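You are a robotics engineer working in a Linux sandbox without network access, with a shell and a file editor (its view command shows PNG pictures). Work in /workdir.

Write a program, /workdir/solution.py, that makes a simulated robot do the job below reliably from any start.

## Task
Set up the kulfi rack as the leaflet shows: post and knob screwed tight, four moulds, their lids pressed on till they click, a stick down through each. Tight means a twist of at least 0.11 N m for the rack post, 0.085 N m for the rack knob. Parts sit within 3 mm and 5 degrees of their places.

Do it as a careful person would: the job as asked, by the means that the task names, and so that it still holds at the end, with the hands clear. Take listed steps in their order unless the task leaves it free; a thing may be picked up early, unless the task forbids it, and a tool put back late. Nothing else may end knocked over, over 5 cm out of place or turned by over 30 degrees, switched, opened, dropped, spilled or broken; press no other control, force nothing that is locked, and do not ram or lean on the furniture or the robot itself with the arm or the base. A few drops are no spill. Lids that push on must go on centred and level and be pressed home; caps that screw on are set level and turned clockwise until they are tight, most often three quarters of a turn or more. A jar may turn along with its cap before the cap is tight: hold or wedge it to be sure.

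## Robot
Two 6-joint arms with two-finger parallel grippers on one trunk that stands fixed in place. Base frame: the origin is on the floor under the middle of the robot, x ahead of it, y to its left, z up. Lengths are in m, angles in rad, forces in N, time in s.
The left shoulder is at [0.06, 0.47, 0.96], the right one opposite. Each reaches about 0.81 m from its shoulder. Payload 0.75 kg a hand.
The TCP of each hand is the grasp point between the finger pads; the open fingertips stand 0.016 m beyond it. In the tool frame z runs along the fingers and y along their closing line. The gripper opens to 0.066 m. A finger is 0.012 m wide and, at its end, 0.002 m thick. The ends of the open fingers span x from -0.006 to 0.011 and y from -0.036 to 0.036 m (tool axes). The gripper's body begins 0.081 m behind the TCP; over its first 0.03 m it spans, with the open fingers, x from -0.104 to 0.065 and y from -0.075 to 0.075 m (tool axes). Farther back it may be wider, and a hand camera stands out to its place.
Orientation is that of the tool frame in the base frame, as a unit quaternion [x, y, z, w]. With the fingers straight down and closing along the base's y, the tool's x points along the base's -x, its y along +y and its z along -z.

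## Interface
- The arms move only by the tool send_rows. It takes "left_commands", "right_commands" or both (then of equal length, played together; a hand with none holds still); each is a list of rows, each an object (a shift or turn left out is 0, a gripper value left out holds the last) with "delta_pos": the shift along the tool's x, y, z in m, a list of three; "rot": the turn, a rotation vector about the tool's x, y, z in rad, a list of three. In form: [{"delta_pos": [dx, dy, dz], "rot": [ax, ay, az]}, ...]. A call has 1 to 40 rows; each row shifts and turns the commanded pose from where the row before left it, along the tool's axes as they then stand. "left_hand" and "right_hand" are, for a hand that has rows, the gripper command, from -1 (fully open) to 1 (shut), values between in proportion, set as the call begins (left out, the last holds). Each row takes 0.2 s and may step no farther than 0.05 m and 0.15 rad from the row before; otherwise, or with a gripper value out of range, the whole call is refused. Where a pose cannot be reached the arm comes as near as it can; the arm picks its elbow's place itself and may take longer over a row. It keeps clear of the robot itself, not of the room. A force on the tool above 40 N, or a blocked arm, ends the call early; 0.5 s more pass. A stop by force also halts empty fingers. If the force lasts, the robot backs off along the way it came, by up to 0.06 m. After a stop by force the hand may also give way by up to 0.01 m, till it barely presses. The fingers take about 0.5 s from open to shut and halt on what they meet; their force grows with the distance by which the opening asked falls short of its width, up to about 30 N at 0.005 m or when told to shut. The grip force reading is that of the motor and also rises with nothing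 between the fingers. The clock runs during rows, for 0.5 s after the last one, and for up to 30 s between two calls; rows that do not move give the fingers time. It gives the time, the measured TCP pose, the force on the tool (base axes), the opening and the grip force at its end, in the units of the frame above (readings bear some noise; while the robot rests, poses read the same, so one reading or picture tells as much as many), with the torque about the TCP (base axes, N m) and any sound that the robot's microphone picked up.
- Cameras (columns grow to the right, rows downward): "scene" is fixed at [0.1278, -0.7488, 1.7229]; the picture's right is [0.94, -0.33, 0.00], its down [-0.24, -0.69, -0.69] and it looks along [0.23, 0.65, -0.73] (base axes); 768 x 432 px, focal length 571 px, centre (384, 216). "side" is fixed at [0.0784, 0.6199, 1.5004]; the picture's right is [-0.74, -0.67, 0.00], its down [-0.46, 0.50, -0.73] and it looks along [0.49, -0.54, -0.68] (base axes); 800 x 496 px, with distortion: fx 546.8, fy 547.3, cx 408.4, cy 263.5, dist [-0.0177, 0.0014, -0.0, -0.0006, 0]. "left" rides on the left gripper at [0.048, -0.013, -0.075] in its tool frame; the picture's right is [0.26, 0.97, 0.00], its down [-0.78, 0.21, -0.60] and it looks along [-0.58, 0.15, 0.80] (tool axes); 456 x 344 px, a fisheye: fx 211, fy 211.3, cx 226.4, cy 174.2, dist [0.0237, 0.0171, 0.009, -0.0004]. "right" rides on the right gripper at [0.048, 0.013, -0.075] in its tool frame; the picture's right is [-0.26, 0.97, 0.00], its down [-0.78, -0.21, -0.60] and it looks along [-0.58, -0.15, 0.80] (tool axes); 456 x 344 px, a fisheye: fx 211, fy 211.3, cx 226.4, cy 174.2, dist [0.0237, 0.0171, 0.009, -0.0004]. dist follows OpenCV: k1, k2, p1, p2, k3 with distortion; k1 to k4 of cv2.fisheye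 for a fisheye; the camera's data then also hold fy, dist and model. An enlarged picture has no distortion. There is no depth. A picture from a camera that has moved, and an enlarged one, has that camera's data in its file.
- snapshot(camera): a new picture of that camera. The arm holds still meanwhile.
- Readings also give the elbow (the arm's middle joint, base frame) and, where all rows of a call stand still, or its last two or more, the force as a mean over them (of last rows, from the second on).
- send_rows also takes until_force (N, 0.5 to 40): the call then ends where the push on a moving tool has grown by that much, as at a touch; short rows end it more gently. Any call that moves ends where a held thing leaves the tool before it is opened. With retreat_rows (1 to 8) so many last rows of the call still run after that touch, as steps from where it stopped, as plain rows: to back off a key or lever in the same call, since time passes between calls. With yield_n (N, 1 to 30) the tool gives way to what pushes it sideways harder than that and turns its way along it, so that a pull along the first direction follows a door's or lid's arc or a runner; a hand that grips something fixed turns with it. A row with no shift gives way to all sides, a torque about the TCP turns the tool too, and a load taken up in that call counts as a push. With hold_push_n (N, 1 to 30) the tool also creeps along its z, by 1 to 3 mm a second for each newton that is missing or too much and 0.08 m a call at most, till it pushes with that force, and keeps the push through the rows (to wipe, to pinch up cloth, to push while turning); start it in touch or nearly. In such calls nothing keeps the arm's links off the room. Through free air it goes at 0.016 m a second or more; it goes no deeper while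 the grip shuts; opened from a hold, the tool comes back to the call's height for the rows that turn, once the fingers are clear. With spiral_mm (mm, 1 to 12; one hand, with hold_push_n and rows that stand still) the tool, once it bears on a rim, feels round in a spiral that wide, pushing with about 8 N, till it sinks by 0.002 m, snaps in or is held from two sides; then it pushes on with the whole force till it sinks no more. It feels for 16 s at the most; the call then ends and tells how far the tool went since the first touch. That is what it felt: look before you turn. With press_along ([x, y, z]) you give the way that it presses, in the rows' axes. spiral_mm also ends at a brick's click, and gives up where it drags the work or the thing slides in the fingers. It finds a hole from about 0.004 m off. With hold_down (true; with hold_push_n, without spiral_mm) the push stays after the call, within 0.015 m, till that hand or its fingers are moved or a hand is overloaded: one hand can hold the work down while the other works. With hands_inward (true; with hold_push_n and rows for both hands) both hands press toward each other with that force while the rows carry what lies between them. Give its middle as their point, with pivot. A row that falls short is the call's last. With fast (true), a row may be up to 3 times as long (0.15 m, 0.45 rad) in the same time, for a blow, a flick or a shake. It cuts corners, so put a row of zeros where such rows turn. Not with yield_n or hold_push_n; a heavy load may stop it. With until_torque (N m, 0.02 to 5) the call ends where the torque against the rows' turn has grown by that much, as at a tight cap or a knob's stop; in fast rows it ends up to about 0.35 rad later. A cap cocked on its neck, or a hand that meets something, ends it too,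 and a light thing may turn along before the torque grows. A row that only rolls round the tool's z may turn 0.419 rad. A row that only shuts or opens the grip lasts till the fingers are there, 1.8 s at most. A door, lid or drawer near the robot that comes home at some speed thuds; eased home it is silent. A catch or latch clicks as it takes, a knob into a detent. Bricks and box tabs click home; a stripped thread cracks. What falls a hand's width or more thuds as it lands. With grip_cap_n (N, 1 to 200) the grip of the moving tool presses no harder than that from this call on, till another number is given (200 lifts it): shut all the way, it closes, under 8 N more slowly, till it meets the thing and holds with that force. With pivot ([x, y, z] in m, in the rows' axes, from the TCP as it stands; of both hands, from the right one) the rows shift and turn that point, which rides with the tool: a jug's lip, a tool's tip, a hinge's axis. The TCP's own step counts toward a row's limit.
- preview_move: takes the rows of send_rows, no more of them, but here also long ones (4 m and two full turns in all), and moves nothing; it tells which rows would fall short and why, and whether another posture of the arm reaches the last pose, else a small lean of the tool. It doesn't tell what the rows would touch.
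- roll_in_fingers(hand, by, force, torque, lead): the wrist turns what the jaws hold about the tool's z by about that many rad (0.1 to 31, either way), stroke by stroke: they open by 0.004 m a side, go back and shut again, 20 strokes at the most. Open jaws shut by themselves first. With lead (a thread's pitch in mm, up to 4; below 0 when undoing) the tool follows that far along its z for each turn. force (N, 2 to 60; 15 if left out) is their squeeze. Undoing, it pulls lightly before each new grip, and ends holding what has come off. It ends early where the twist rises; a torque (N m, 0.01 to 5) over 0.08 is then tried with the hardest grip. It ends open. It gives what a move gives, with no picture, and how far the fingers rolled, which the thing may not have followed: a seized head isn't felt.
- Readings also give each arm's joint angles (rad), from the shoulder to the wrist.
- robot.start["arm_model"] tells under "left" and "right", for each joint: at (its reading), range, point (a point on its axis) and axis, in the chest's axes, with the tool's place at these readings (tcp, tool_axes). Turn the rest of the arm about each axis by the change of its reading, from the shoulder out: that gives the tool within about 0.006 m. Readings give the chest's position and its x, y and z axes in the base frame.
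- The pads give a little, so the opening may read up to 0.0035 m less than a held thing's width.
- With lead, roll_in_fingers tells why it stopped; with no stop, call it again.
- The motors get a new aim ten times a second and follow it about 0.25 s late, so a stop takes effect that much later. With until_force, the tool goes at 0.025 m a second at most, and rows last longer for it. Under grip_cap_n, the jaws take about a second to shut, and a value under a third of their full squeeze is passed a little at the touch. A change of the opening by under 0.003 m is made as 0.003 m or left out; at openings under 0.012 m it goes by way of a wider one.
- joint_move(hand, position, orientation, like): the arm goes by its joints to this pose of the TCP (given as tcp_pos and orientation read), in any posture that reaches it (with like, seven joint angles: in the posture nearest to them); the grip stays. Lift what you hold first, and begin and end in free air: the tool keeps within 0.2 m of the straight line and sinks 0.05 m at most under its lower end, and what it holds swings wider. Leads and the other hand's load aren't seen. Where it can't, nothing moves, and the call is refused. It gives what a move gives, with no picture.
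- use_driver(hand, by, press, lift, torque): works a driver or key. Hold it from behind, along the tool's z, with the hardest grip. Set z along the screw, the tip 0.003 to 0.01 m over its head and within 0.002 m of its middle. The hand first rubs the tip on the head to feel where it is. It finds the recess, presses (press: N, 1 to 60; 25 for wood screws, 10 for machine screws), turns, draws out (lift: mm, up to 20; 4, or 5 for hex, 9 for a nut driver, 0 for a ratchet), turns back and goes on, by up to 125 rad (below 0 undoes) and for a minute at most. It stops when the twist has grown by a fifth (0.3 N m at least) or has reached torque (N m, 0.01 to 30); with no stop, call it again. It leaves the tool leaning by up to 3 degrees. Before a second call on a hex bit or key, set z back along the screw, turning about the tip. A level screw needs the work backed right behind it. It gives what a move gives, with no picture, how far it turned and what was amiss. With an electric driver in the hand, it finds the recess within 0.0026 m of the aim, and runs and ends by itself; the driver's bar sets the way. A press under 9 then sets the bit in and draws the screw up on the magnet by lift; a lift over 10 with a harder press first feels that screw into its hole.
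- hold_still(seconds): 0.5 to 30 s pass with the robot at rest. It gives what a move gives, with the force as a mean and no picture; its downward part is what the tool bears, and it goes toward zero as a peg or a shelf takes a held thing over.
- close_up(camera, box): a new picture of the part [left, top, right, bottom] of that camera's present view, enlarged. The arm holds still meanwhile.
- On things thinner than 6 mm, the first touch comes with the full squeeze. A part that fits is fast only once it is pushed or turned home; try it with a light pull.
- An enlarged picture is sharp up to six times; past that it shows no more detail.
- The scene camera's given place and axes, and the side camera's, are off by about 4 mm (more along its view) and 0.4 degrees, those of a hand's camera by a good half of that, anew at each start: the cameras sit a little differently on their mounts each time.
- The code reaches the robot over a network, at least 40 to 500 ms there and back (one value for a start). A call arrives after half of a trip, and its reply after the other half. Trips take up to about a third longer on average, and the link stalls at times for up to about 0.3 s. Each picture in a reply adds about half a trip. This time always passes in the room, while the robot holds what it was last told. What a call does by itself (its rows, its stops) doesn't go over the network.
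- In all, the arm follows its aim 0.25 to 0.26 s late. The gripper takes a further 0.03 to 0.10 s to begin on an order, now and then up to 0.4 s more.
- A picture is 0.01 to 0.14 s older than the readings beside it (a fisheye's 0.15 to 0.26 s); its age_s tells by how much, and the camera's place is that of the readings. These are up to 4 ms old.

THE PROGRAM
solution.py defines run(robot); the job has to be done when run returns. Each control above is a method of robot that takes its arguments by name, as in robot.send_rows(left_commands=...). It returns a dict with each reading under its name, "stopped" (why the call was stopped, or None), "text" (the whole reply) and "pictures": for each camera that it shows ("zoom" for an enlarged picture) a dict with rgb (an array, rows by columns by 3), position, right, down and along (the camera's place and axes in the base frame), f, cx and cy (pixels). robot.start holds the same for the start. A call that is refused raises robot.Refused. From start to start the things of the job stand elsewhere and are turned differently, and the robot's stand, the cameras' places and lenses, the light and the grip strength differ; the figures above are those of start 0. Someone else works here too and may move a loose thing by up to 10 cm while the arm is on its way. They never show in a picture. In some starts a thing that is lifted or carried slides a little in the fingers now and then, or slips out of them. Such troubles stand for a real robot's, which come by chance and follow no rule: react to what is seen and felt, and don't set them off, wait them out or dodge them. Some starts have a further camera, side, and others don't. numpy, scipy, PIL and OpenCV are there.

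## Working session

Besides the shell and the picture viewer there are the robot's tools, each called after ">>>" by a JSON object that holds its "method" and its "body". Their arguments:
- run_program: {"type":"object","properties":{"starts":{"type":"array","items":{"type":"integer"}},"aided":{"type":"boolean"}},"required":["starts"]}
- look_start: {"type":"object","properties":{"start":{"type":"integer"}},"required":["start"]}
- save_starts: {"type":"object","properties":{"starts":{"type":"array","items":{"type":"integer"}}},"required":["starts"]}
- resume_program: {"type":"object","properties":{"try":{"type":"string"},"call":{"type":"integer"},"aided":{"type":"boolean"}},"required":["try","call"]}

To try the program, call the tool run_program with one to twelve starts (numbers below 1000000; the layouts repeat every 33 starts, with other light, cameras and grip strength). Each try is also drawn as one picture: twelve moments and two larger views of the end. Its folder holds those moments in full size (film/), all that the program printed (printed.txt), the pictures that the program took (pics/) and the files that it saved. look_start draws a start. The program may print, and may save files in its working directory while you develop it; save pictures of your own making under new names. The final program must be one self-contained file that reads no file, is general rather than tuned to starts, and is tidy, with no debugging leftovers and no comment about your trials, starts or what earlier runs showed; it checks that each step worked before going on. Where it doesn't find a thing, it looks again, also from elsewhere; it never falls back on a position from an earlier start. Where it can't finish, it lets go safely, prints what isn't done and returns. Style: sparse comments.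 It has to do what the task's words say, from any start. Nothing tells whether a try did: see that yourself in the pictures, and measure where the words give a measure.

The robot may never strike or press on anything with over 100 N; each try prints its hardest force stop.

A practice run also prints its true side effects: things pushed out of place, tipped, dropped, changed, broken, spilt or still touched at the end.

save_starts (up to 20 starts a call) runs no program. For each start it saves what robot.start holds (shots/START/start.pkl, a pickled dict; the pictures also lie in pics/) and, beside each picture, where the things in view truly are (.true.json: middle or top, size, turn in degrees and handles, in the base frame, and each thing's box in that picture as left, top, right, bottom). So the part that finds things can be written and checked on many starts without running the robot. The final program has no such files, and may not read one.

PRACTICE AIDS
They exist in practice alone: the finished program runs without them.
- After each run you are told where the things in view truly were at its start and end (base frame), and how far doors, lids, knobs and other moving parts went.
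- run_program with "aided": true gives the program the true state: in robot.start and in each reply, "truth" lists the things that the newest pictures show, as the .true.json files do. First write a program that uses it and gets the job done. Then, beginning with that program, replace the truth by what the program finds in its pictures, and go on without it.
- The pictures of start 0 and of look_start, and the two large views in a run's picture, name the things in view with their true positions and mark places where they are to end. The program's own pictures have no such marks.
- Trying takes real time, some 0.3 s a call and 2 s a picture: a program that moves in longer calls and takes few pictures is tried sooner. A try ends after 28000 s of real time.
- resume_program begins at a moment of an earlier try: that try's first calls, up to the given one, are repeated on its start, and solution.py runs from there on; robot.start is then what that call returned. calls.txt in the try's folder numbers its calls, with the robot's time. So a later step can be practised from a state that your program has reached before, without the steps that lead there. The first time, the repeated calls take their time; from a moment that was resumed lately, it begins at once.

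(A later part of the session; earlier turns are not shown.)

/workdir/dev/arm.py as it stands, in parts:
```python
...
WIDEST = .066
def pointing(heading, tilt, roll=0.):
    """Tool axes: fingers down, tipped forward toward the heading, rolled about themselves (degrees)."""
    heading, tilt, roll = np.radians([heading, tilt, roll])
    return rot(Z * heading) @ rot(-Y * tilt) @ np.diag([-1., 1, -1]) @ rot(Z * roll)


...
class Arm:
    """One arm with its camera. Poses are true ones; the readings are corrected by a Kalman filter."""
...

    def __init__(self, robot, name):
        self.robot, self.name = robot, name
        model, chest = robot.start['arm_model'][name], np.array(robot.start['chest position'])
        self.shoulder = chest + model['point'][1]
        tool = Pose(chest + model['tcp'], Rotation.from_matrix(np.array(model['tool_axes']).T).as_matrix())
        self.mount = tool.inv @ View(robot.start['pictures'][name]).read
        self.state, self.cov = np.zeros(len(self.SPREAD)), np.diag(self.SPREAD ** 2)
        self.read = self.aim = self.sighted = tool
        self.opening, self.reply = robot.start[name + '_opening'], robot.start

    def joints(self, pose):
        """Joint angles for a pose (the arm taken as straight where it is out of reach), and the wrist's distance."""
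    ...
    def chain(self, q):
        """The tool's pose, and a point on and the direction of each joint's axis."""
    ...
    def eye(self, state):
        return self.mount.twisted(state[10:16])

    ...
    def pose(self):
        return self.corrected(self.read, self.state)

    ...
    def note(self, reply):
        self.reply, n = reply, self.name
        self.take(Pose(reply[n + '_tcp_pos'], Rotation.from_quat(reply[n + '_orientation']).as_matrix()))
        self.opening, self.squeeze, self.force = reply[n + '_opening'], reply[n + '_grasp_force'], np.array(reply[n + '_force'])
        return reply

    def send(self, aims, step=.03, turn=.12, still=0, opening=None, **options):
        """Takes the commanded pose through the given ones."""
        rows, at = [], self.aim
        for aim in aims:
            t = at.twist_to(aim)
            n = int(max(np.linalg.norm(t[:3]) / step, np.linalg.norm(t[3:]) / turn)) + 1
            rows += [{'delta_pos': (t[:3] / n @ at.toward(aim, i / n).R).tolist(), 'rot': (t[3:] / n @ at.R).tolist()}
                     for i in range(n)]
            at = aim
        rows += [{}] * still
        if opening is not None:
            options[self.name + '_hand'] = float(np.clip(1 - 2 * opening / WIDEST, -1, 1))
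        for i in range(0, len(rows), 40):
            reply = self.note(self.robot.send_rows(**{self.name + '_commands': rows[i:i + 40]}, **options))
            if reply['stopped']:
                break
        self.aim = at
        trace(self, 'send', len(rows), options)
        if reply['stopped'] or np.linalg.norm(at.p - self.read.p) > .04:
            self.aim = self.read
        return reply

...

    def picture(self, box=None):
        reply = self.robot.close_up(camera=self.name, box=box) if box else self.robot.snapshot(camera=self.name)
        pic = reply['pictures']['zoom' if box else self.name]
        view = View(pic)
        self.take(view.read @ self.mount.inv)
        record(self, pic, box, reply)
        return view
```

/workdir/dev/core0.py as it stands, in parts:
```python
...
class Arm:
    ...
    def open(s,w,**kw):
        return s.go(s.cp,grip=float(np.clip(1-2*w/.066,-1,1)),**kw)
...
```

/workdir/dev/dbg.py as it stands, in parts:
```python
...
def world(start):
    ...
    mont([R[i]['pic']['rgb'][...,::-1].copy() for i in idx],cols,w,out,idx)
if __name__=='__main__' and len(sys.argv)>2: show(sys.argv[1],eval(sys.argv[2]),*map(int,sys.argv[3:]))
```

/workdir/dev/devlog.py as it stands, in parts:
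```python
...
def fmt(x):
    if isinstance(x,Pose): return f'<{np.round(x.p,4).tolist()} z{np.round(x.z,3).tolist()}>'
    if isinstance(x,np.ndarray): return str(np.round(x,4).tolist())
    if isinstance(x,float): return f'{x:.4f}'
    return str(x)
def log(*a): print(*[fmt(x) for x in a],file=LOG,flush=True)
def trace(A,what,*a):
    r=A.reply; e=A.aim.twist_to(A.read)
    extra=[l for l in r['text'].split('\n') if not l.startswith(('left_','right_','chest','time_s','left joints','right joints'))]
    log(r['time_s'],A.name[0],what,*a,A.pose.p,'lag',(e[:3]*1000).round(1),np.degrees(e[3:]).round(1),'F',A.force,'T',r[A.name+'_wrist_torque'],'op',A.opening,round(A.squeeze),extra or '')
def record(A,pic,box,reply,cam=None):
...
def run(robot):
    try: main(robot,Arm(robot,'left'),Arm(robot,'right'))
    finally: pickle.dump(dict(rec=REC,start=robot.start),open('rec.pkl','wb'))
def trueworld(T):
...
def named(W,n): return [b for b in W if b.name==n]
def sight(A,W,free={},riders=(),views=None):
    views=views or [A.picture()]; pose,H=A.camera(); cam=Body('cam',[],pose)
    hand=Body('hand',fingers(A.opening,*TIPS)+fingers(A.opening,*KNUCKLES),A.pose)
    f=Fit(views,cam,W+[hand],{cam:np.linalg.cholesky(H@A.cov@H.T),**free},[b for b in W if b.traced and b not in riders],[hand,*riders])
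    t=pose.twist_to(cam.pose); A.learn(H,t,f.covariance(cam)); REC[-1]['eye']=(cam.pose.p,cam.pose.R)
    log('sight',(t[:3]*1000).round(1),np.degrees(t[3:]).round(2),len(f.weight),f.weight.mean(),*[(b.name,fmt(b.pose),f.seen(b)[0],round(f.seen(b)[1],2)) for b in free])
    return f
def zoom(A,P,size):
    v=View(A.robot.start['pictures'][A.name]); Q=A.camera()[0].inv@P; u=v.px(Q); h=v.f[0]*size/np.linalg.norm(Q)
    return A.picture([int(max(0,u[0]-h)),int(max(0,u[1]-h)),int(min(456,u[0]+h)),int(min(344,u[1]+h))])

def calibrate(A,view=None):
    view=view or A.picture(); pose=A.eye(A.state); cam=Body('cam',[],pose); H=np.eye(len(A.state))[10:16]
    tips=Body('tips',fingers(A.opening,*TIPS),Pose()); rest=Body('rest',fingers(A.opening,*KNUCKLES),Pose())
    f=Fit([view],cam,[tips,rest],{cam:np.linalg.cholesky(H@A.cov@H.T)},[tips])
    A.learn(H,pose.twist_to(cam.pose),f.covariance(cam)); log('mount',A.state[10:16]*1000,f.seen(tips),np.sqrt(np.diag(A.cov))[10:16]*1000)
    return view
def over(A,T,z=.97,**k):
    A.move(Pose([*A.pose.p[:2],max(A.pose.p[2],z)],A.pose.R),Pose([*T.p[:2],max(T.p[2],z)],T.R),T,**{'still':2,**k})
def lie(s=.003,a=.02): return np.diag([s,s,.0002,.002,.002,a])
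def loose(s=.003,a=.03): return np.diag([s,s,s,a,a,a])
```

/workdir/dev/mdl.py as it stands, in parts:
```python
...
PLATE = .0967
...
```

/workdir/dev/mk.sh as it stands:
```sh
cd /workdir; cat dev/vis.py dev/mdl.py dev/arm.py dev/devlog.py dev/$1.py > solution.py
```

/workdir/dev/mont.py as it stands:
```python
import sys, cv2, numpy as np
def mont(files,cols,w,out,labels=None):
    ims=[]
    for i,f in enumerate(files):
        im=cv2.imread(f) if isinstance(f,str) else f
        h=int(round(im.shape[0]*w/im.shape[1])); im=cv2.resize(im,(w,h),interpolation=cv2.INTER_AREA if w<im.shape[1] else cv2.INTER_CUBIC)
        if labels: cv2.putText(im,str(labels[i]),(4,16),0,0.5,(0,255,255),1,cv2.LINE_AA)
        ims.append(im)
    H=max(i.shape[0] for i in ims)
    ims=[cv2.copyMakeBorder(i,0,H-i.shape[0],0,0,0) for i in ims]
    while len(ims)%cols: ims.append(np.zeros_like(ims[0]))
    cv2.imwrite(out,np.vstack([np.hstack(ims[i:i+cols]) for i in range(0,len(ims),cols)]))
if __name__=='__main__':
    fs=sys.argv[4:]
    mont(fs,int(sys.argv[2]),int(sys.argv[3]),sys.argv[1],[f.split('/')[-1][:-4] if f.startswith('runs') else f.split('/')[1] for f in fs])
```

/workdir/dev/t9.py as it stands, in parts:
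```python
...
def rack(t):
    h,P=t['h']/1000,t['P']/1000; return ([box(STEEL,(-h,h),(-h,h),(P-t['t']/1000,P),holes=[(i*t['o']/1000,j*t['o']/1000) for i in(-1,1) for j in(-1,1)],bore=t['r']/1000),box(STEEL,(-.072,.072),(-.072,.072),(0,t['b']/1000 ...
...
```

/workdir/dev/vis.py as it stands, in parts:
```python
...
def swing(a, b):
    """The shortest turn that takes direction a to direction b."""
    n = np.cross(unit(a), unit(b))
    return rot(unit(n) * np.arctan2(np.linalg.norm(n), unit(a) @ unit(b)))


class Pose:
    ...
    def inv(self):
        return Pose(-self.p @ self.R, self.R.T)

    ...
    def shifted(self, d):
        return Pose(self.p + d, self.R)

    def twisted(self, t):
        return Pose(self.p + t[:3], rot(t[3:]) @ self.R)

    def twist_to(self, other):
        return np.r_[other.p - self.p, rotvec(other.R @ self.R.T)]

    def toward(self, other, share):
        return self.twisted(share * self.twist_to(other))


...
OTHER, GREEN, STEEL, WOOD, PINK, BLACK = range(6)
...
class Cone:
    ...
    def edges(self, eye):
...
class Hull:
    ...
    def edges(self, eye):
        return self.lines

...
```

```bash
cd /workdir/dev; python3 - <<'E'
s=open('arm.py').read()
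a=s.index("    def send(self"); b=s.index("    def picture(self")
s=s[:a]+'''    def jacobian(self, pose):
        """The tool's twist for each joint's turn, and a damped inverse."""
        tool, points, axes = self.chain(self.joints(pose)[0])
        J, w = np.c_[np.cross(axes, tool.p - points), axes].T, np.repeat([1, .04], 3)
        return J, np.linalg.solve(J.T * w @ J + 4e-5 * np.eye(6), J.T * w)

    def send(self, aims, opening=None, **options):
        """Commands one row for each aim."""
        if opening is not None:
            options[self.name + '_hand'] = float(np.clip(1 - 2 * opening / WIDEST, -1, 1))
        rows = []
        for aim in aims:
            t = self.aim.twist_to(aim)
            n = int(max(np.linalg.norm(t[:3]) / .048, np.linalg.norm(t[3:]) / .145)) + 1
            rows += [{'delta_pos': (t[:3] / n @ self.aim.toward(aim, i / n).R).tolist(),
                      'rot': (t[3:] / n @ self.aim.R).tolist()} for i in range(n)]
            self.aim = aim
        for i in range(0, len(rows), 40):
            reply = self.note(self.robot.send_rows(**{self.name + '_commands': rows[i:i + 40]}, **options))
            if reply['stopped']:
                break
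        trace(self, 'send', len(rows), options)
        return reply

    def sync(self):
        """Makes the commanded pose known again."""
        self.aim, self.side = self.read.twisted(self.jacobian(self.read)[0] @ self.slack), np.zeros(6)
        self.note(self.robot.joint_move(hand=self.name, position=self.aim.p.tolist(), like=self.reply[self.name + '_joint angles'],
                                        orientation=Rotation.from_matrix(self.aim.R).as_quat().tolist()))
        trace(self, 'sync')

    def move(self, *poses, step=.03, turn=.12, still=1, free=True, **options):
        """Goes through the poses, leading each joint by its friction."""
        at, aims = self.read, []
        for goal in map(self.as_read, poses):
            t = at.twist_to(goal)
            n = int(max(np.linalg.norm(t[:3]) / step, np.linalg.norm(t[3:]) / turn)) + 1
            for i in range(n):
                way = at.twisted(t * (i + 1) / n)
                J, back = self.jacobian(way)
                self.side = np.clip(self.side + back @ t / n / .002, -1, 1)
                aims.append(way.twisted(J @ (self.slack + self.side * self.BACKLASH)))
            at = goal
        reply = self.send(aims + aims[-1:] * still, **options)
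        if free:
            self.slack += np.clip(.6 * back @ self.read.twist_to(at), -.008, .008)
        log('   miss', (self.read.twist_to(at) * 1000).round(1), 'slack', (self.slack * 1000).round(), 'side', self.side.round(1))
        return reply

    def settle(self, pose, point=(0, 0, 0), within=.0006, height=.002, angle=.015, tries=8):
        """Goes to a pose till the given point of the tool is there."""
        for _ in range(tries):
            self.move(pose, step=.004)
            miss = pose @ point - self.pose @ point
            if np.hypot(*miss[:2]) < within and abs(miss[2]) < height and np.linalg.norm(self.pose.twist_to(pose)[3:]) < angle:
                return True
        return False

    def grip(self, opening, **options):
        return self.send([self.aim] * 4, opening=opening, **options)

'''+s[b:]
s=s.replace("    def __init__(self, robot, name):","    BACKLASH = np.array([.002, .015, .005, .002, .004, .003])\n\n    def __init__(self, robot, name):")
s=s.replace("self.read = self.aim = self.sighted = tool","self.read = self.aim = tool\n        self.slack, self.side = np.array([0, -.02, -.005, 0, 0, 0]), np.zeros(6)")
open('arm.py','w').write(s)
s=open('devlog.py').read()
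s=s.replace("    try: main(robot,Arm(robot,'left'),Arm(robot,'right'))","    L,R=Arm(robot,'left'),Arm(robot,'right'); L.sync(); R.sync()\n    try: main(robot,L,R)")
s=s.replace("log(r['time_s'],A.name[0],what,*a,A.pose.p,'lag',(e[:3]*1000).round(1),np.degrees(e[3:]).round(1),'F',A.force,'T',r[A.name+'_wrist_torque'],'op',A.opening,round(A.squeeze),extra or '')",
"log(round(r['time_s']),A.name[0],what,*[x for x in a if x],(A.pose.p*1000).round(1),'lag',(e[:3]*1000).round(),'F',A.force.round(),'Tz',r[A.name+'_wrist_torque'][2],'op',round(A.opening*1e4)/10,round(A.squeeze),extra or '')")
s=s.replace("if isinstance(x,float): return f'{x:.4f}'","if isinstance(x,float): return f'{x:.4g}'")
s+='''
def tru(name):
    log('TRUE',[(t['centre'],t['yaw'],t['tilt']) for t in REC[-1]['truth'] if name in t['name']])
'''
open('devlog.py','w').write(s)
E
cat > e3.py <<'E'
def main(robot,L,R):
    W=trueworld(robot.start['truth']); B=W[0].pose
    post=named(W,'post')[0]; rack=named(W,'rack')[0]
    over(R,Pose([.36,-.2,.95],pointing(30,10))); sight(R,W,views=[calibrate(R)])
    over(L,Pose([.33,.25,.95],pointing(-30,10))); sight(L,W,views=[calibrate(L)])
    G=Pose(rack.pose@[-.038,0,PLATE+.006],pointing(0,20))
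    over(R,G.shifted(Z*.05),opening=.058); sight(R,W); R.settle(G.shifted(Z*.025),within=.001); sight(R,W)
    R.move(G,step=.004); R.grip(0); R.picture(); tru('board')
    d=np.array([.47,-.11,.742])-rack.pose.p
    R.move(G.shifted(d),step=.004,free=False); R.picture(); tru('board')
    R.grip(.058); R.move(G.shifted(d+Z*.06),still=2); rack.pose=rack.pose.shifted(d); sight(R,W,{rack:lie(.005,.05)}); tru('kulfi rack')
    over(R,Pose([.33,-.3,1.0],pointing(45,0)))
    G=Pose(post.pose@[0,0,.087],pointing(-60,45))
    over(L,G.shifted(-G.z*.05),opening=.045); sight(L,W); L.settle(G.shifted(-G.z*.02)); sight(L,W)
    L.settle(G); L.grip(0); off=L.pose.inv@post.pose
    L.move(G.shifted(Z*.05),step=.004,still=2); post.pose=L.pose@off; sight(L,W,{post:loose()}); off=L.pose.inv@post.pose; log('off',off)
    def at(h,head=-55):
        P=rack.pose@[0,0,PLATE+h]; Rr=pointing(head,45); Rr=swing(Rr@off.z,Z)@Rr; return Pose(P-Rr@off.p,Rr)
    over(L,at(.03,-35),z=.98); post.pose=L.pose@off; sight(L,W,{post:loose(.002,.02)}); off=L.pose.inv@post.pose; log('off',off)
    L.settle(at(.012,-35),off.p); post.pose=L.pose@off; sight(L,W,{post:loose(.002,.02)}); off=L.pose.inv@post.pose; log('off',off); tru('post')
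    T=Pose(rack.pose@[-.1,-.06,.13],pointing(30,20)); over(R,T); sight(R,W,{post:loose(.002,.02)}); 
    def spy(): zoom(R,rack.pose@[0,0,.11],.025); log('foot',((L.pose@off.p-rack.pose@[0,0,PLATE])*1000).round(1))
    spy(); L.settle(at(.011,-35),off.p); spy()
    for h in (.008,.005,.002,-.001,-.004):
        L.move(at(h,-35),step=.001,free=False); spy()
    tru('post')
    for head in (-50,-65,-80):
        L.move(*[at(-.004,head+k) for k in (10,5,0)],step=.003,turn=.03,free=False); spy()
    L.grip(.045); spy(); L.move(L.pose.shifted(-L.pose.z*.06),still=2); spy(); R.picture(); tru('post')
E
sh mk.sh e3
```

```text
(no output)
```

>>> {"method": "run_program", "body": {"starts": [0], "aided": true}}

```text
start 0: the program ran to its end; ended at 116 s after 72 calls; force stops 0; side effects: none; picture: runs/011_start0/film.png
truly, at the start (base frame, m): kulfi mould middle [0.486, 0.13, 0.775], turned -90.0 degrees; bamboo stick middle [0.579, -0.2, 0.809], turned -90.0 degrees; kulfi mould middle [0.486, 0.205, 0.775], turned -90.0 degrees; bamboo stick middle [0.579, -0.235, 0.809], turned -90.0 degrees; kulfi mould middle [0.486, 0.28, 0.775], turned -90.0 degrees; bamboo stick middle [0.579, -0.27, 0.809], turned -90.0 degrees; kulfi mould middle [0.486, 0.355, 0.775], turned -90.0 degrees; bamboo stick middle [0.579, -0.305, 0.809], turned -90.0 degrees; rack post middle [0.354, 0.18, 0.796], turned -90.0 degrees; rack knob middle [0.32, 0.293, 0.757], turned 126.0 degrees; mould lid middle [0.36, -0.067, 0.753], turned -95.0 degrees; mould lid middle [0.525, -0.241, 0.753], turned 152.0 degrees; mould lid middle [0.57, -0.376, 0.753], turned -75.0 degrees; mould lid middle [0.656, -0.266, 0.751], turned -172.0 degrees; kulfi rack middle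 [0.519, -0.02, 0.794], turned -90.0 degrees; green parts board middle [0.469, -0.02, 0.756], turned -90.0 degrees
truly, at the end (base frame, m): kulfi mould middle [0.486, 0.13, 0.775], turned -90.0 degrees; bamboo stick middle [0.579, -0.2, 0.809], turned -90.0 degrees; kulfi mould middle [0.486, 0.205, 0.775], turned -90.0 degrees; bamboo stick middle [0.579, -0.235, 0.809], turned -90.0 degrees; kulfi mould middle [0.486, 0.28, 0.775], turned -90.0 degrees; bamboo stick middle [0.579, -0.27, 0.809], turned -90.0 degrees; kulfi mould middle [0.486, 0.355, 0.775], turned -90.0 degrees; bamboo stick middle [0.579, -0.305, 0.809], turned -90.0 degrees; rack post middle [0.473, -0.099, 0.897], turned -109.0 degrees; rack knob middle [0.32, 0.293, 0.757], turned 126.0 degrees; mould lid middle [0.36, -0.067, 0.753], turned -95.0 degrees; mould lid middle [0.525, -0.241, 0.753], turned 152.0 degrees; mould lid middle [0.57, -0.376, 0.753], turned -75.0 degrees; mould lid middle [0.656, -0.266, 0.751], turned -172.0 degrees; kulfi rack middle [0.473, -0.099, 0.794], turned -97.0 degrees; green parts board middle [0.469, -0.02, 0.756], turned -90.0 degrees
```

```bash
cd /workdir; cut -c1-200 runs/011_start0/log.txt | grep -v '^pic'; python3 dev/dbg.py 011_start0 'range(13,30)' 6 300
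```

```text
1 l sync [270.1, 106.3, 1068.1] lag [1.0, -1.0, -10.0] F [1.0, -2.0, 1.0] Tz 0.03 op 66 0 
2 r sync [338.4, -703.7, 1033.8] lag [0.0, -0.0, -9.0] F [3.0, -3.0, -0.0] Tz -0.02 op 66 0 
7 r send 21 [360.8, -201.8, 950.5] lag [1.0, -3.0, -2.0] F [2.0, 1.0, 5.0] Tz -0.03 op 66 0 
   miss [-0.8, 1.8, -0.5, -5.8, 2.2, 1.1] slack [4.0, -17.0, -9.0, -2.0, 4.0, 4.0] side [1.0, 1.0, 1.0, -1.0, -1.0, 1.0]
mount [1.3343, -0.5941, -0.7228, -0.6927, 0.0789, 0.7569] (111, np.float64(0.7371058293964371)) [0.2717, 0.391, 0.345, 3.2408, 3.478, 2.4542]
sight [-3.6, 2.0, -0.8] [0.17, -2.25, 3.54] 640 0.6201
11 l send 11 [328.3, 249.7, 949.9] lag [-3.0, -0.0, -2.0] F [-1.0, -0.0, 2.0] Tz 0.03 op 66 0 
   miss [1.7, 0.3, 0.1, 3.2, 0.9, 0.7] slack [2.0, -17.0, -9.0, 1.0, 2.0, 1.0] side [1.0, 1.0, 1.0, -0.2, -1.0, -0.5]
mount [-0.8492, 1.9078, -0.638, -1.7207, -1.2361, 0.5926] (105, np.float64(0.751020784258302)) [0.2636, 0.3844, 0.3287, 3.2805, 3.4604, 2.34]
sight [-3.0, -2.1, -0.2] [-1.12, -0.76, 0.88] 729 0.619
15 r send 14 {'right_hand': -0.7575757575757576} [479.8, -19.6, 891.6] lag [0.0, -2.0, -6.0] F [4.0, 5.0, 5.0] Tz -0.09 op 58 0 
   miss [1.3, -0.4, 3.1, 3.0, -2.4, 1.8] slack [2.0, -19.0, -11.0, -2.0, 5.0, 1.0] side [1.0, 1.0, 1.0, -1.0, -1.0, 1.0]
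sight [0.5, -4.4, -3.2] [0.04, 0.38, 0.28] 890 0.5168
18 r send 6 [480.5, -19.6, 869.7] lag [-0.0, -2.0, -4.0] F [4.0, 5.0, 5.0] Tz -0.05 op 58 0 
   miss [0.6, -0.2, 0.1, 2.5, -0.5, -0.9] slack [2.0, -19.0, -10.0, -1.0, 3.0, 1.0] side [1.0, 1.0, 1.0, -1.0, -1.0, 1.0]
sight [-0.3, -0.3, -0.1] [-0.01, 0.05, 0.04] 894 0.4467
20 r send 8 [480.0, -18.9, 842.8] lag [-2.0, -1.0, -6.0] F [4.0, 6.0, 4.0] Tz -0.08 op 58 0 
   miss [1.2, -0.8, 1.9, 2.4, -3.8, -2.4] slack [0.0, -22.0, -8.0, -2.0, 2.0, 2.0] side [0.4, 1.0, 1.0, -1.0, -1.0, 1.0]
22 r send 4 {'right_hand': 1.0} [479.8, -19.3, 841.8] lag [-2.0, -2.0, -7.0] F [11.0, 13.0, 10.0] Tz -0.19 op 33.3 30 
TRUE [([0.469, -0.02, 0.756], -90.0, 0)]
29 r send 27 [431.3, -106.8, 842.0] lag [-6.0, -1.0, -23.0] F [11.0, 14.0, -3.0] Tz -0.03 op 33.3 30 
   miss [1.1, -2.4, 2.9, -0.7, -0.5, -9.4] slack [0.0, -22.0, -8.0, -2.0, 2.0, 2.0] side [-1.0, -1.0, 1.0, -1.0, -1.0, 1.0]
TRUE [([0.469, -0.02, 0.756], -90.0, 0)]
31 r send 4 {'right_hand': -0.7575757575757576} [432.5, -108.2, 842.3] lag [-5.0, -3.0, -23.0] F [8.0, 12.0, -4.0] Tz 0 op 58.2 0 
33 r send 5 [430.6, -110.9, 901.7] lag [-5.0, -4.0, -26.0] F [-2.0, -1.0, -8.0] Tz 0.13 op 58.2 0 
   miss [1.5, 1.2, 3.0, 5.2, -4.3, -1.6] slack [0.0, -22.0, -13.0, -2.0, 3.0, 2.0] side [-1.0, -1.0, -1.0, 1.0, 1.0, -1.0]
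sight [2.3, 1.2, 0.8] [-0.03, 0.31, -0.23] 790 0.5773 ('rack', '<[0.4725, -0.1056, 0.7418] z[-0.005, 0.0, 1.0]>', 477, np.float64(0.58))
TRUE [([0.47, -0.106, 0.794], -89.0, 0)]
37 r send 14 [329.0, -298.7, 1005.9] lag [0.0, 2.0, -8.0] F [8.0, 8.0, 2.0] Tz 0.02 op 58.2 0 
   miss [0.2, -1.3, -6.0, -10.0, 15.7, -0.9] slack [-2.0, -14.0, -10.0, -2.0, 3.0, 1.0] side [-1.0, -1.0, 1.0, 1.0, 1.0, -1.0]
41 l send 14 {'left_hand': -0.36363636363636354} [339.6, 209.4, 864.5] lag [1.0, -0.0, -2.0] F [0.0, -2.0, 6.0] Tz 0.12 op 45 0 
   miss [-3.2, 1.2, -0.6, -1.2, 7.1, 1.6] slack [1.0, -20.0, -3.0, 1.0, 4.0, -2.0] side [0.7, 1.0, 1.0, -1.0, 1.0, 1.0]
sight [1.7, 0.6, -0.8] [0.24, -0.29, 0.35] 743 0.5241
44 l send 9 [346.4, 193.0, 844.2] lag [-3.0, 4.0, -4.0] F [-7.0, 4.0, 4.0] Tz 0.11 op 45 0 
   miss [0.5, -0.7, -1.5, -1.5, 2.3, 0.8] slack [1.0, -16.0, -5.0, -3.0, 6.0, 1.0] side [-1.0, 1.0, -1.0, -1.0, 1.0, 1.0]
45 l send 2 [347.1, 192.4, 842.9] lag [-3.0, 4.0, -4.0] F [-5.0, 4.0, 5.0] Tz 0.07 op 45 0 
   miss [-0.2, -0.1, -0.3, -0.8, 1.8, -0.8] slack [1.0, -15.0, -5.0, -1.0, 7.0, -1.0] side [-1.0, 1.0, -1.0, -1.0, 1.0, 1.0]
sight [0.2, 0.1, -0.9] [-0.03, 0.01, -0.0] 694 0.5123
48 l send 7 [354.0, 180.4, 828.3] lag [-3.0, 5.0, -4.0] F [-5.0, 4.0, 4.0] Tz 0.04 op 45 0 
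   miss [-0.1, -0.4, 0.3, 5.3, -0.5, -3.8] slack [0.0, -16.0, -6.0, 6.0, 2.0, -7.0] side [-1.0, 1.0, -1.0, -1.0, 1.0, 1.0]
50 l send 4 {'left_hand': 1.0} [354.0, 179.6, 828.7] lag [-3.0, 4.0, -4.0] F [-5.0, 2.0, 3.0] Tz 0.22 op 20.8 30 
53 l send 15 [353.0, 179.9, 877.4] lag [-6.0, 4.0, -17.0] F [0.0, 1.0, -6.0] Tz -0.16 op 20.8 30 
   miss [1.0, 0.1, 1.4, -2.2, -6.3, -2.1] slack [2.0, -18.0, -7.0, 3.0, 4.0, 0.0] side [-1.0, -1.0, -1.0, 1.0, -1.0, -1.0]
sight [0.1, -0.1, 0.1] [0.13, -0.02, 0.02] 580 0.5123 ('post', '<[0.3545, 0.1792, 0.7897] z[0.001, -0.016, 1.0]>', 129, np.float64(0.32))
off <[0.0597, 0.0007, 0.064] z[-0.712, -0.008, -0.702]>
58 l send 18 [468.2, -100.5, 948.9] lag [-1.0, 3.0, -10.0] F [1.0, -1.0, 3.0] Tz 0 op 20.8 30 
   miss [0.4, -2.8, 7.4, -12.8, -5.3, -3.1] slack [1.0, -16.0, -15.0, -1.0, 8.0, 4.0] side [-1.0, 1.0, 1.0, 1.0, -1.0, -1.0]
sight [4.2, 0.7, 1.3] [0.09, 0.01, -0.27] 697 0.7442 ('post', '<[0.4733, -0.1, 0.8625] z[0.011, -0.011, 1.0]>', 138, np.float64(0.66))
off <[0.0602, 0.0003, 0.0633] z[-0.716, -0.002, -0.698]>
61 l send 5 [470.8, -102.6, 935.0] lag [1.0, 2.0, -7.0] F [-0.0, -0.0, 4.0] Tz 0.16 op 20.8 29 
   miss [-1.7, -1.1, 2.7, -5.9, -7.8, -5.7] slack [-1.0, -22.0, -7.0, 3.0, -0.0, 1.0] side [-1.0, 1.0, 1.0, 1.0, -1.0, -1.0]
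62 l send 2 [469.9, -104.2, 935.1] lag [1.0, 2.0, -30.0] F [3.0, -6.0, -1.0] Tz 0.12 op 20.8 30 
   miss [-0.7, 0.4, 2.6, -6.7, -2.7, -0.5] slack [-1.0, -29.0, 1.0, 5.0, -7.0, -3.0] side [-1.0, -1.0, 1.0, 1.0, -1.0, -1.0]
63 l send 2 [469.2, -104.7, 933.1] lag [0.0, 2.0, -34.0] F [12.0, -20.0, 0.0] Tz 0.18 op 20.8 30 
   miss [-0.1, 0.9, 4.6, -3.9, -0.9, 4.8] slack [-1.0, -34.0, 3.0, 6.0, -4.0, -5.0] side [-1.0, -1.0, 1.0, 1.0, -1.0, -1.0]
64 l send 3 [468.6, -104.2, 933.6] lag [0.0, 0.0, -36.0] F [12.0, -21.0, -0.0] Tz -0.1 op 20.8 30 
   miss [0.5, 0.4, 4.1, -5.8, 3.7, -3.2] slack [1.0, -38.0, 2.0, -2.0, -4.0, 1.0] side [-1.0, -1.0, 1.0, 1.0, 1.0, -1.0]
66 l send 3 [468.0, -103.1, 933.3] lag [-3.0, 0.0, -39.0] F [-1.0, 3.0, -6.0] Tz -0.12 op 20.8 30 
   miss [1.2, -0.7, 4.4, -9.8, -9.0, -3.6] slack [2.0, -42.0, 5.0, 0.0, -10.0, 1.0] side [0.7, -1.0, 0.5, -1.0, 1.0, 1.0]
67 l send 3 [469.5, -103.3, 933.4] lag [-2.0, 1.0, -42.0] F [14.0, -24.0, -1.0] Tz 0.17 op 20.8 30 
   miss [-0.4, -0.4, 4.3, -2.6, -5.8, 3.5] slack [0.0, -45.0, 2.0, 5.0, -7.0, -2.0] side [1.0, -1.0, 1.0, 0.5, -1.0, 1.0]
68 l send 3 [471.0, -102.8, 936.3] lag [0.0, 3.0, -45.0] F [0.0, -0.0, -6.0] Tz -0.17 op 20.8 30 
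   miss [-1.8, -0.9, 1.4, 0.3, 1.9, -2.9] slack [-1.0, -46.0, 1.0, 2.0, -5.0, -0.0] side [-0.3, -1.0, -1.0, 1.0, 1.0, -1.0]
70 l send 2 [468.9, -104.3, 940.7] lag [0.0, 3.0, -41.0] F [-1.0, 4.0, -7.0] Tz -0.11 op 20.8 30 
   miss [0.2, 0.6, -2.9, -2.7, 3.7, 0.4] slack [0.0, -47.0, 8.0, 1.0, -11.0, -3.0] side [-1.0, -1.0, -1.0, -1.0, 1.0, 0.9]
sight [0.4, 0.0, -0.2] [0.02, -0.04, -0.04] 676 0.7319 ('post', '<[0.4747, -0.1074, 0.8516] z[-0.004, 0.007, 1.0]>', 132, np.float64(0.64))
off <[0.0586, 0.0002, 0.0669] z[-0.713, 0.006, -0.701]>
TRUE [([0.469, -0.105, 0.908], -66.0, 4)]
73 r send 12 [376.8, -163.8, 879.3] lag [3.0, 2.0, 6.0] F [3.0, 1.0, 12.0] Tz -0.1 op 58.2 0 
   miss [-4.5, -2.9, -7.8, -25.2, 20.6, 12.3] slack [-0.0, -6.0, -8.0, -0.0, 11.0, -7.0] side [0.9, 1.0, 1.0, -1.0, -1.0, 1.0]
sight [-1.7, 0.2, -1.1] [-0.03, -0.3, -0.07] 793 0.5962 ('post', '<[0.474, -0.1035, 0.8531] z[-0.018, 0.037, 0.999]>', 109, np.float64(0.43))
foot [2.7, -1.8, 13.1]
76 l send 2 [465.0, -102.0, 934.2] lag [-0.0, 2.0, -42.0] F [14.0, -23.0, -2.0] Tz 0.12 op 20.8 30 
   miss [1.1, -0.3, 3.9, -9.6, -5.0, 6.4] slack [0.0, -49.0, 7.0, 5.0, -12.0, -9.0] side [-1.0, -1.0, 1.0, 0.6, 0.9, -1.0]
77 l send 3 [465.0, -101.4, 935.6] lag [-2.0, 4.0, -47.0] F [-9.0, 16.0, -12.0] Tz -0.29 op 20.8 30 
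   miss [1.0, -1.0, 2.5, -21.3, 1.4, 11.7] slack [1.0, -50.0, 8.0, 7.0, -19.0, -17.0] side [-0.9, -1.0, -0.7, 1.0, 0.1, -1.0]
78 l send 2 [465.1, -101.5, 936.0] lag [-3.0, 4.0, -47.0] F [-1.0, 4.0, -9.0] Tz -0.06 op 20.8 30 
   miss [1.0, -0.9, 2.1, -21.8, 2.3, 14.0] slack [1.0, -52.0, 9.0, 9.0, -25.0, -25.0] side [-0.3, -1.0, 0.2, 1.0, -1.0, -1.0]
79 l send 2 [465.2, -101.7, 936.5] lag [-3.0, 3.0, -46.0] F [1.0, -3.0, -8.0] Tz -0.11 op 20.8 30 
   miss [0.9, -0.7, 1.6, -19.5, 3.5, 14.5] slack [2.0, -53.0, 10.0, 10.0, -30.0, -33.0] side [0.1, -1.0, 1.0, 1.0, -1.0, -1.0]
80 l send 2 [466.3, -103.7, 936.3] lag [-3.0, 2.0, -47.0] F [9.0, -20.0, -4.0] Tz -0.04 op 20.8 30 
   miss [-0.3, 1.3, 1.8, 2.9, 11.0, 4.7] slack [3.0, -53.0, 4.0, 2.0, -22.0, -29.0] side [0.5, -1.0, 1.0, 1.0, -1.0, -1.0]
82 l send 2 [465.3, -102.9, 935.8] lag [-5.0, 2.0, -52.0] F [-9.0, 13.0, -13.0] Tz -0.28 op 20.8 30 
   miss [0.8, 0.5, 2.3, -4.1, 0.0, 7.5] slack [3.0, -54.0, 2.0, 4.0, -19.0, -33.0] side [1.0, -1.0, -1.0, -1.0, 1.0, 1.0]
83 l send 2 [465.2, -102.3, 936.9] lag [-6.0, 2.0, -53.0] F [-10.0, 17.0, -14.0] Tz -0.44 op 20.8 30 
   miss [0.9, -0.1, 1.2, -11.4, 3.1, 11.1] slack [4.0, -54.0, 1.0, 4.0, -19.0, -41.0] side [1.0, -1.0, -1.0, 0.1, 1.0, -1.0]
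84 l send 2 [466.2, -102.6, 938.0] lag [-5.0, 2.0, -52.0] F [1.0, -5.0, -10.0] Tz -0.25 op 20.8 31 
   miss [-0.1, 0.2, 0.1, -12.5, 8.1, 12.2] slack [4.0, -56.0, 3.0, 3.0, -21.0, -49.0] side [1.0, -1.0, -1.0, 0.7, 0.4, -1.0]
foot [0.7, 0.8, 10.9]
86 l send 4 [466.3, -103.1, 937.9] lag [-5.0, 1.0, -46.0] F [6.0, -12.0, -5.0] Tz -0.25 op 20.8 30 
   miss [-0.2, 0.7, -2.8, 0.1, 8.1, 4.2] slack [4.0, -56.0, 3.0, 3.0, -21.0, -49.0] side [1.0, -1.0, 1.0, 1.0, -1.0, -1.0]
foot [0.9, -0.7, 10.8]
89 l send 7 [465.3, -104.4, 934.6] lag [-5.0, -1.0, -27.0] F [3.0, -10.0, -1.0] Tz -0.13 op 20.8 30 
   miss [0.7, 2.1, -2.4, 25.9, -5.0, -13.5] slack [4.0, -56.0, 3.0, 3.0, -21.0, -49.0] side [1.0, 0.8, 1.0, 0.3, -1.0, -1.0]
foot [-1.3, -4.2, 7.5]
91 l send 7 [465.5, -104.4, 934.3] lag [-5.0, -2.0, -22.0] F [5.0, -14.0, 3.0] Tz -0.08 op 20.8 30 
   miss [0.6, 2.1, -5.1, 26.3, -0.4, -15.9] slack [4.0, -56.0, 3.0, 3.0, -21.0, -49.0] side [1.0, 1.0, 1.0, 1.0, 1.0, 1.0]
foot [-0.7, -4.3, 7.3]
95 l send 10 [465.6, -104.5, 934.3] lag [-4.0, -2.0, -19.0] F [0.0, -5.0, 2.0] Tz -0.19 op 20.8 30 
   miss [0.5, 2.1, -8.1, 28.6, 3.4, -13.3] slack [4.0, -56.0, 3.0, 3.0, -21.0, -49.0] side [1.0, 1.0, 1.0, -1.0, 1.0, 1.0]
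foot [-0.3, -4.6, 7.3]
98 l send 13 [465.8, -105.2, 934.2] lag [-4.0, -2.0, -16.0] F [4.0, -12.0, 5.0] Tz 0.03 op 20.8 30 
   miss [0.3, 2.8, -11.0, 31.0, 7.2, -10.7] slack [4.0, -56.0, 3.0, 3.0, -21.0, -49.0] side [1.0, 1.0, 1.0, -1.0, 1.0, 1.0]
foot [0.3, -5.5, 7.2]
TRUE [([0.466, -0.106, 0.901], -65.0, 3)]
102 l send 12 [470.5, -102.2, 932.1] lag [-2.0, 1.0, -40.0] F [14.0, -20.0, -2.0] Tz 0.1 op 20.8 30 
   miss [-3.6, 1.3, -9.0, 36.7, -7.3, -35.3] slack [4.0, -56.0, 3.0, 3.0, -21.0, -49.0] side [1.0, -1.0, 1.0, -1.0, -1.0, 1.0]
foot [2.8, -4.3, 5.2]
106 l send 14 [471.0, -98.7, 930.0] lag [-4.0, 2.0, -25.0] F [-16.0, 18.0, -8.0] Tz 0.12 op 20.8 30 
   miss [-2.7, -1.1, -6.8, 18.1, -16.3, -40.3] slack [4.0, -56.0, 3.0, 3.0, -21.0, -49.0] side [1.0, 1.0, -1.0, -1.0, 1.0, 1.0]
foot [1.2, -0.4, 2.9]
110 l send 12 [474.2, -97.9, 929.9] lag [-3.0, 1.0, -24.0] F [-18.0, 19.0, -6.0] Tz 0.23 op 20.8 30 
   miss [-4.3, -1.2, -6.7, 7.2, -16.7, -49.2] slack [4.0, -56.0, 3.0, 3.0, -21.0, -49.0] side [1.0, 1.0, -1.0, -1.0, 1.0, 1.0]
foot [2.9, 0.6, 2.8]
113 l send 4 {'left_hand': -0.36363636363636354} [474.3, -97.8, 929.9] lag [-3.0, 2.0, -24.0] F [-3.0, 3.0, 1.0] Tz 0.06 op 44.9 0 
foot [3.0, 0.7, 2.8]
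115 l send 5 [468.1, -55.7, 984.2] lag [-2.0, -3.0, -32.0] F [16.0, -16.0, 2.0] Tz -0.2 op 44.9 0 
   miss [-3.0, -0.0, -12.3, 19.6, -10.7, -46.7] slack [4.0, -48.0, 5.0, -5.0, -14.0, -41.0] side [1.0, -1.0, 1.0, -1.0, 1.0, 1.0]
foot [-3.9, 41.1, 57.2]
TRUE [([0.473, -0.099, 0.897], -109.0, 0)]
```

View /tmp/a.png

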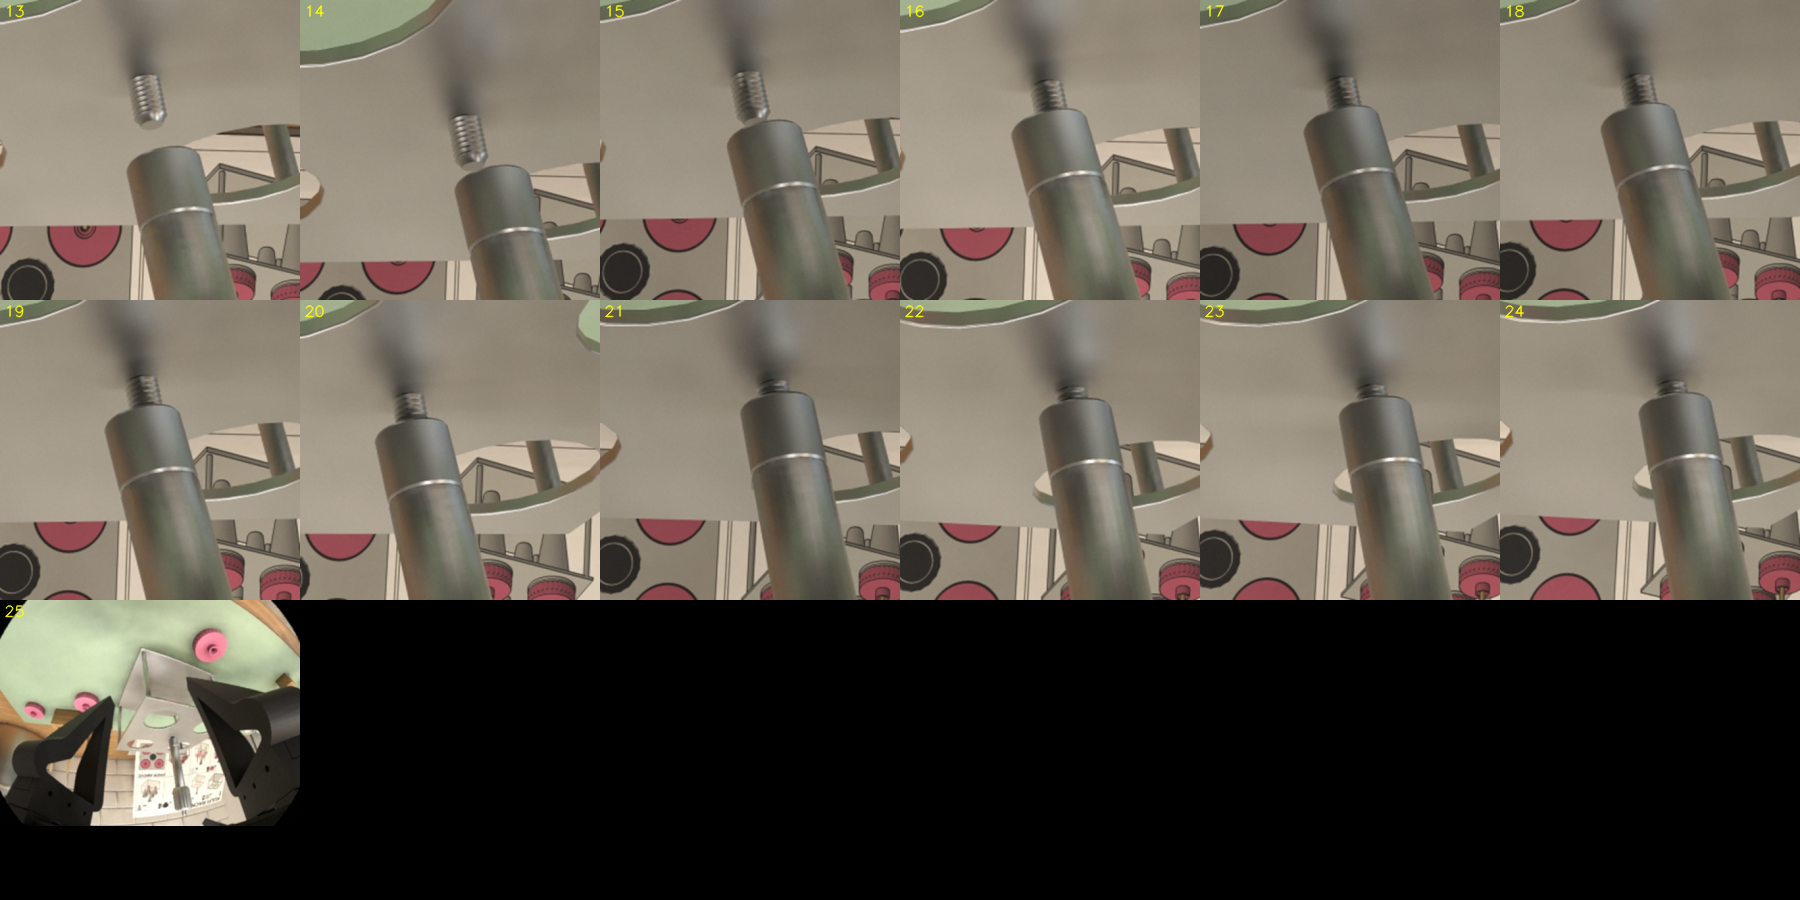

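```bash
cd /workdir
python3 dev/dbg.py 007_start25 '[9,10,11,12,13,14]' 3 600
cat > dev/top.py <<'E'
from dbg import *
def top(W,k=420,extra=None):
    im=np.full((int(.62*k),int(1.15*k),3),255,np.uint8); f=lambda p:(int((.5-p[1])*k),int((.76-p[0])*k))
    for sy in(.47,-.47):
        for r in(.555,.75): cv2.circle(im,f((.06,sy)),int(r*k),(200,200,200),1,cv2.LINE_AA)
    for b in W:
        if b.name=='table': continue
        for pc in b.pieces:
            P=b.pose@pc.edges(np.array([0,0,9.]))[0]; c={GREEN:(0,160,0),STEEL:(90,90,90),WOOD:(0,100,180),PINK:(180,0,255),BLACK:(0,0,0)}.get(pc.stuff,(255,0,0))
            cv2.polylines(im,[cv2.convexHull(np.array([f(p) for p in P]))],True,c,1)
    return im
if __name__=='__main__':
    mont([top(world(s)) for s in range(33)],5,400,'/tmp/b.png',list(range(33)))
E
cd dev; python3 top.py
```

```text
(no output)
```

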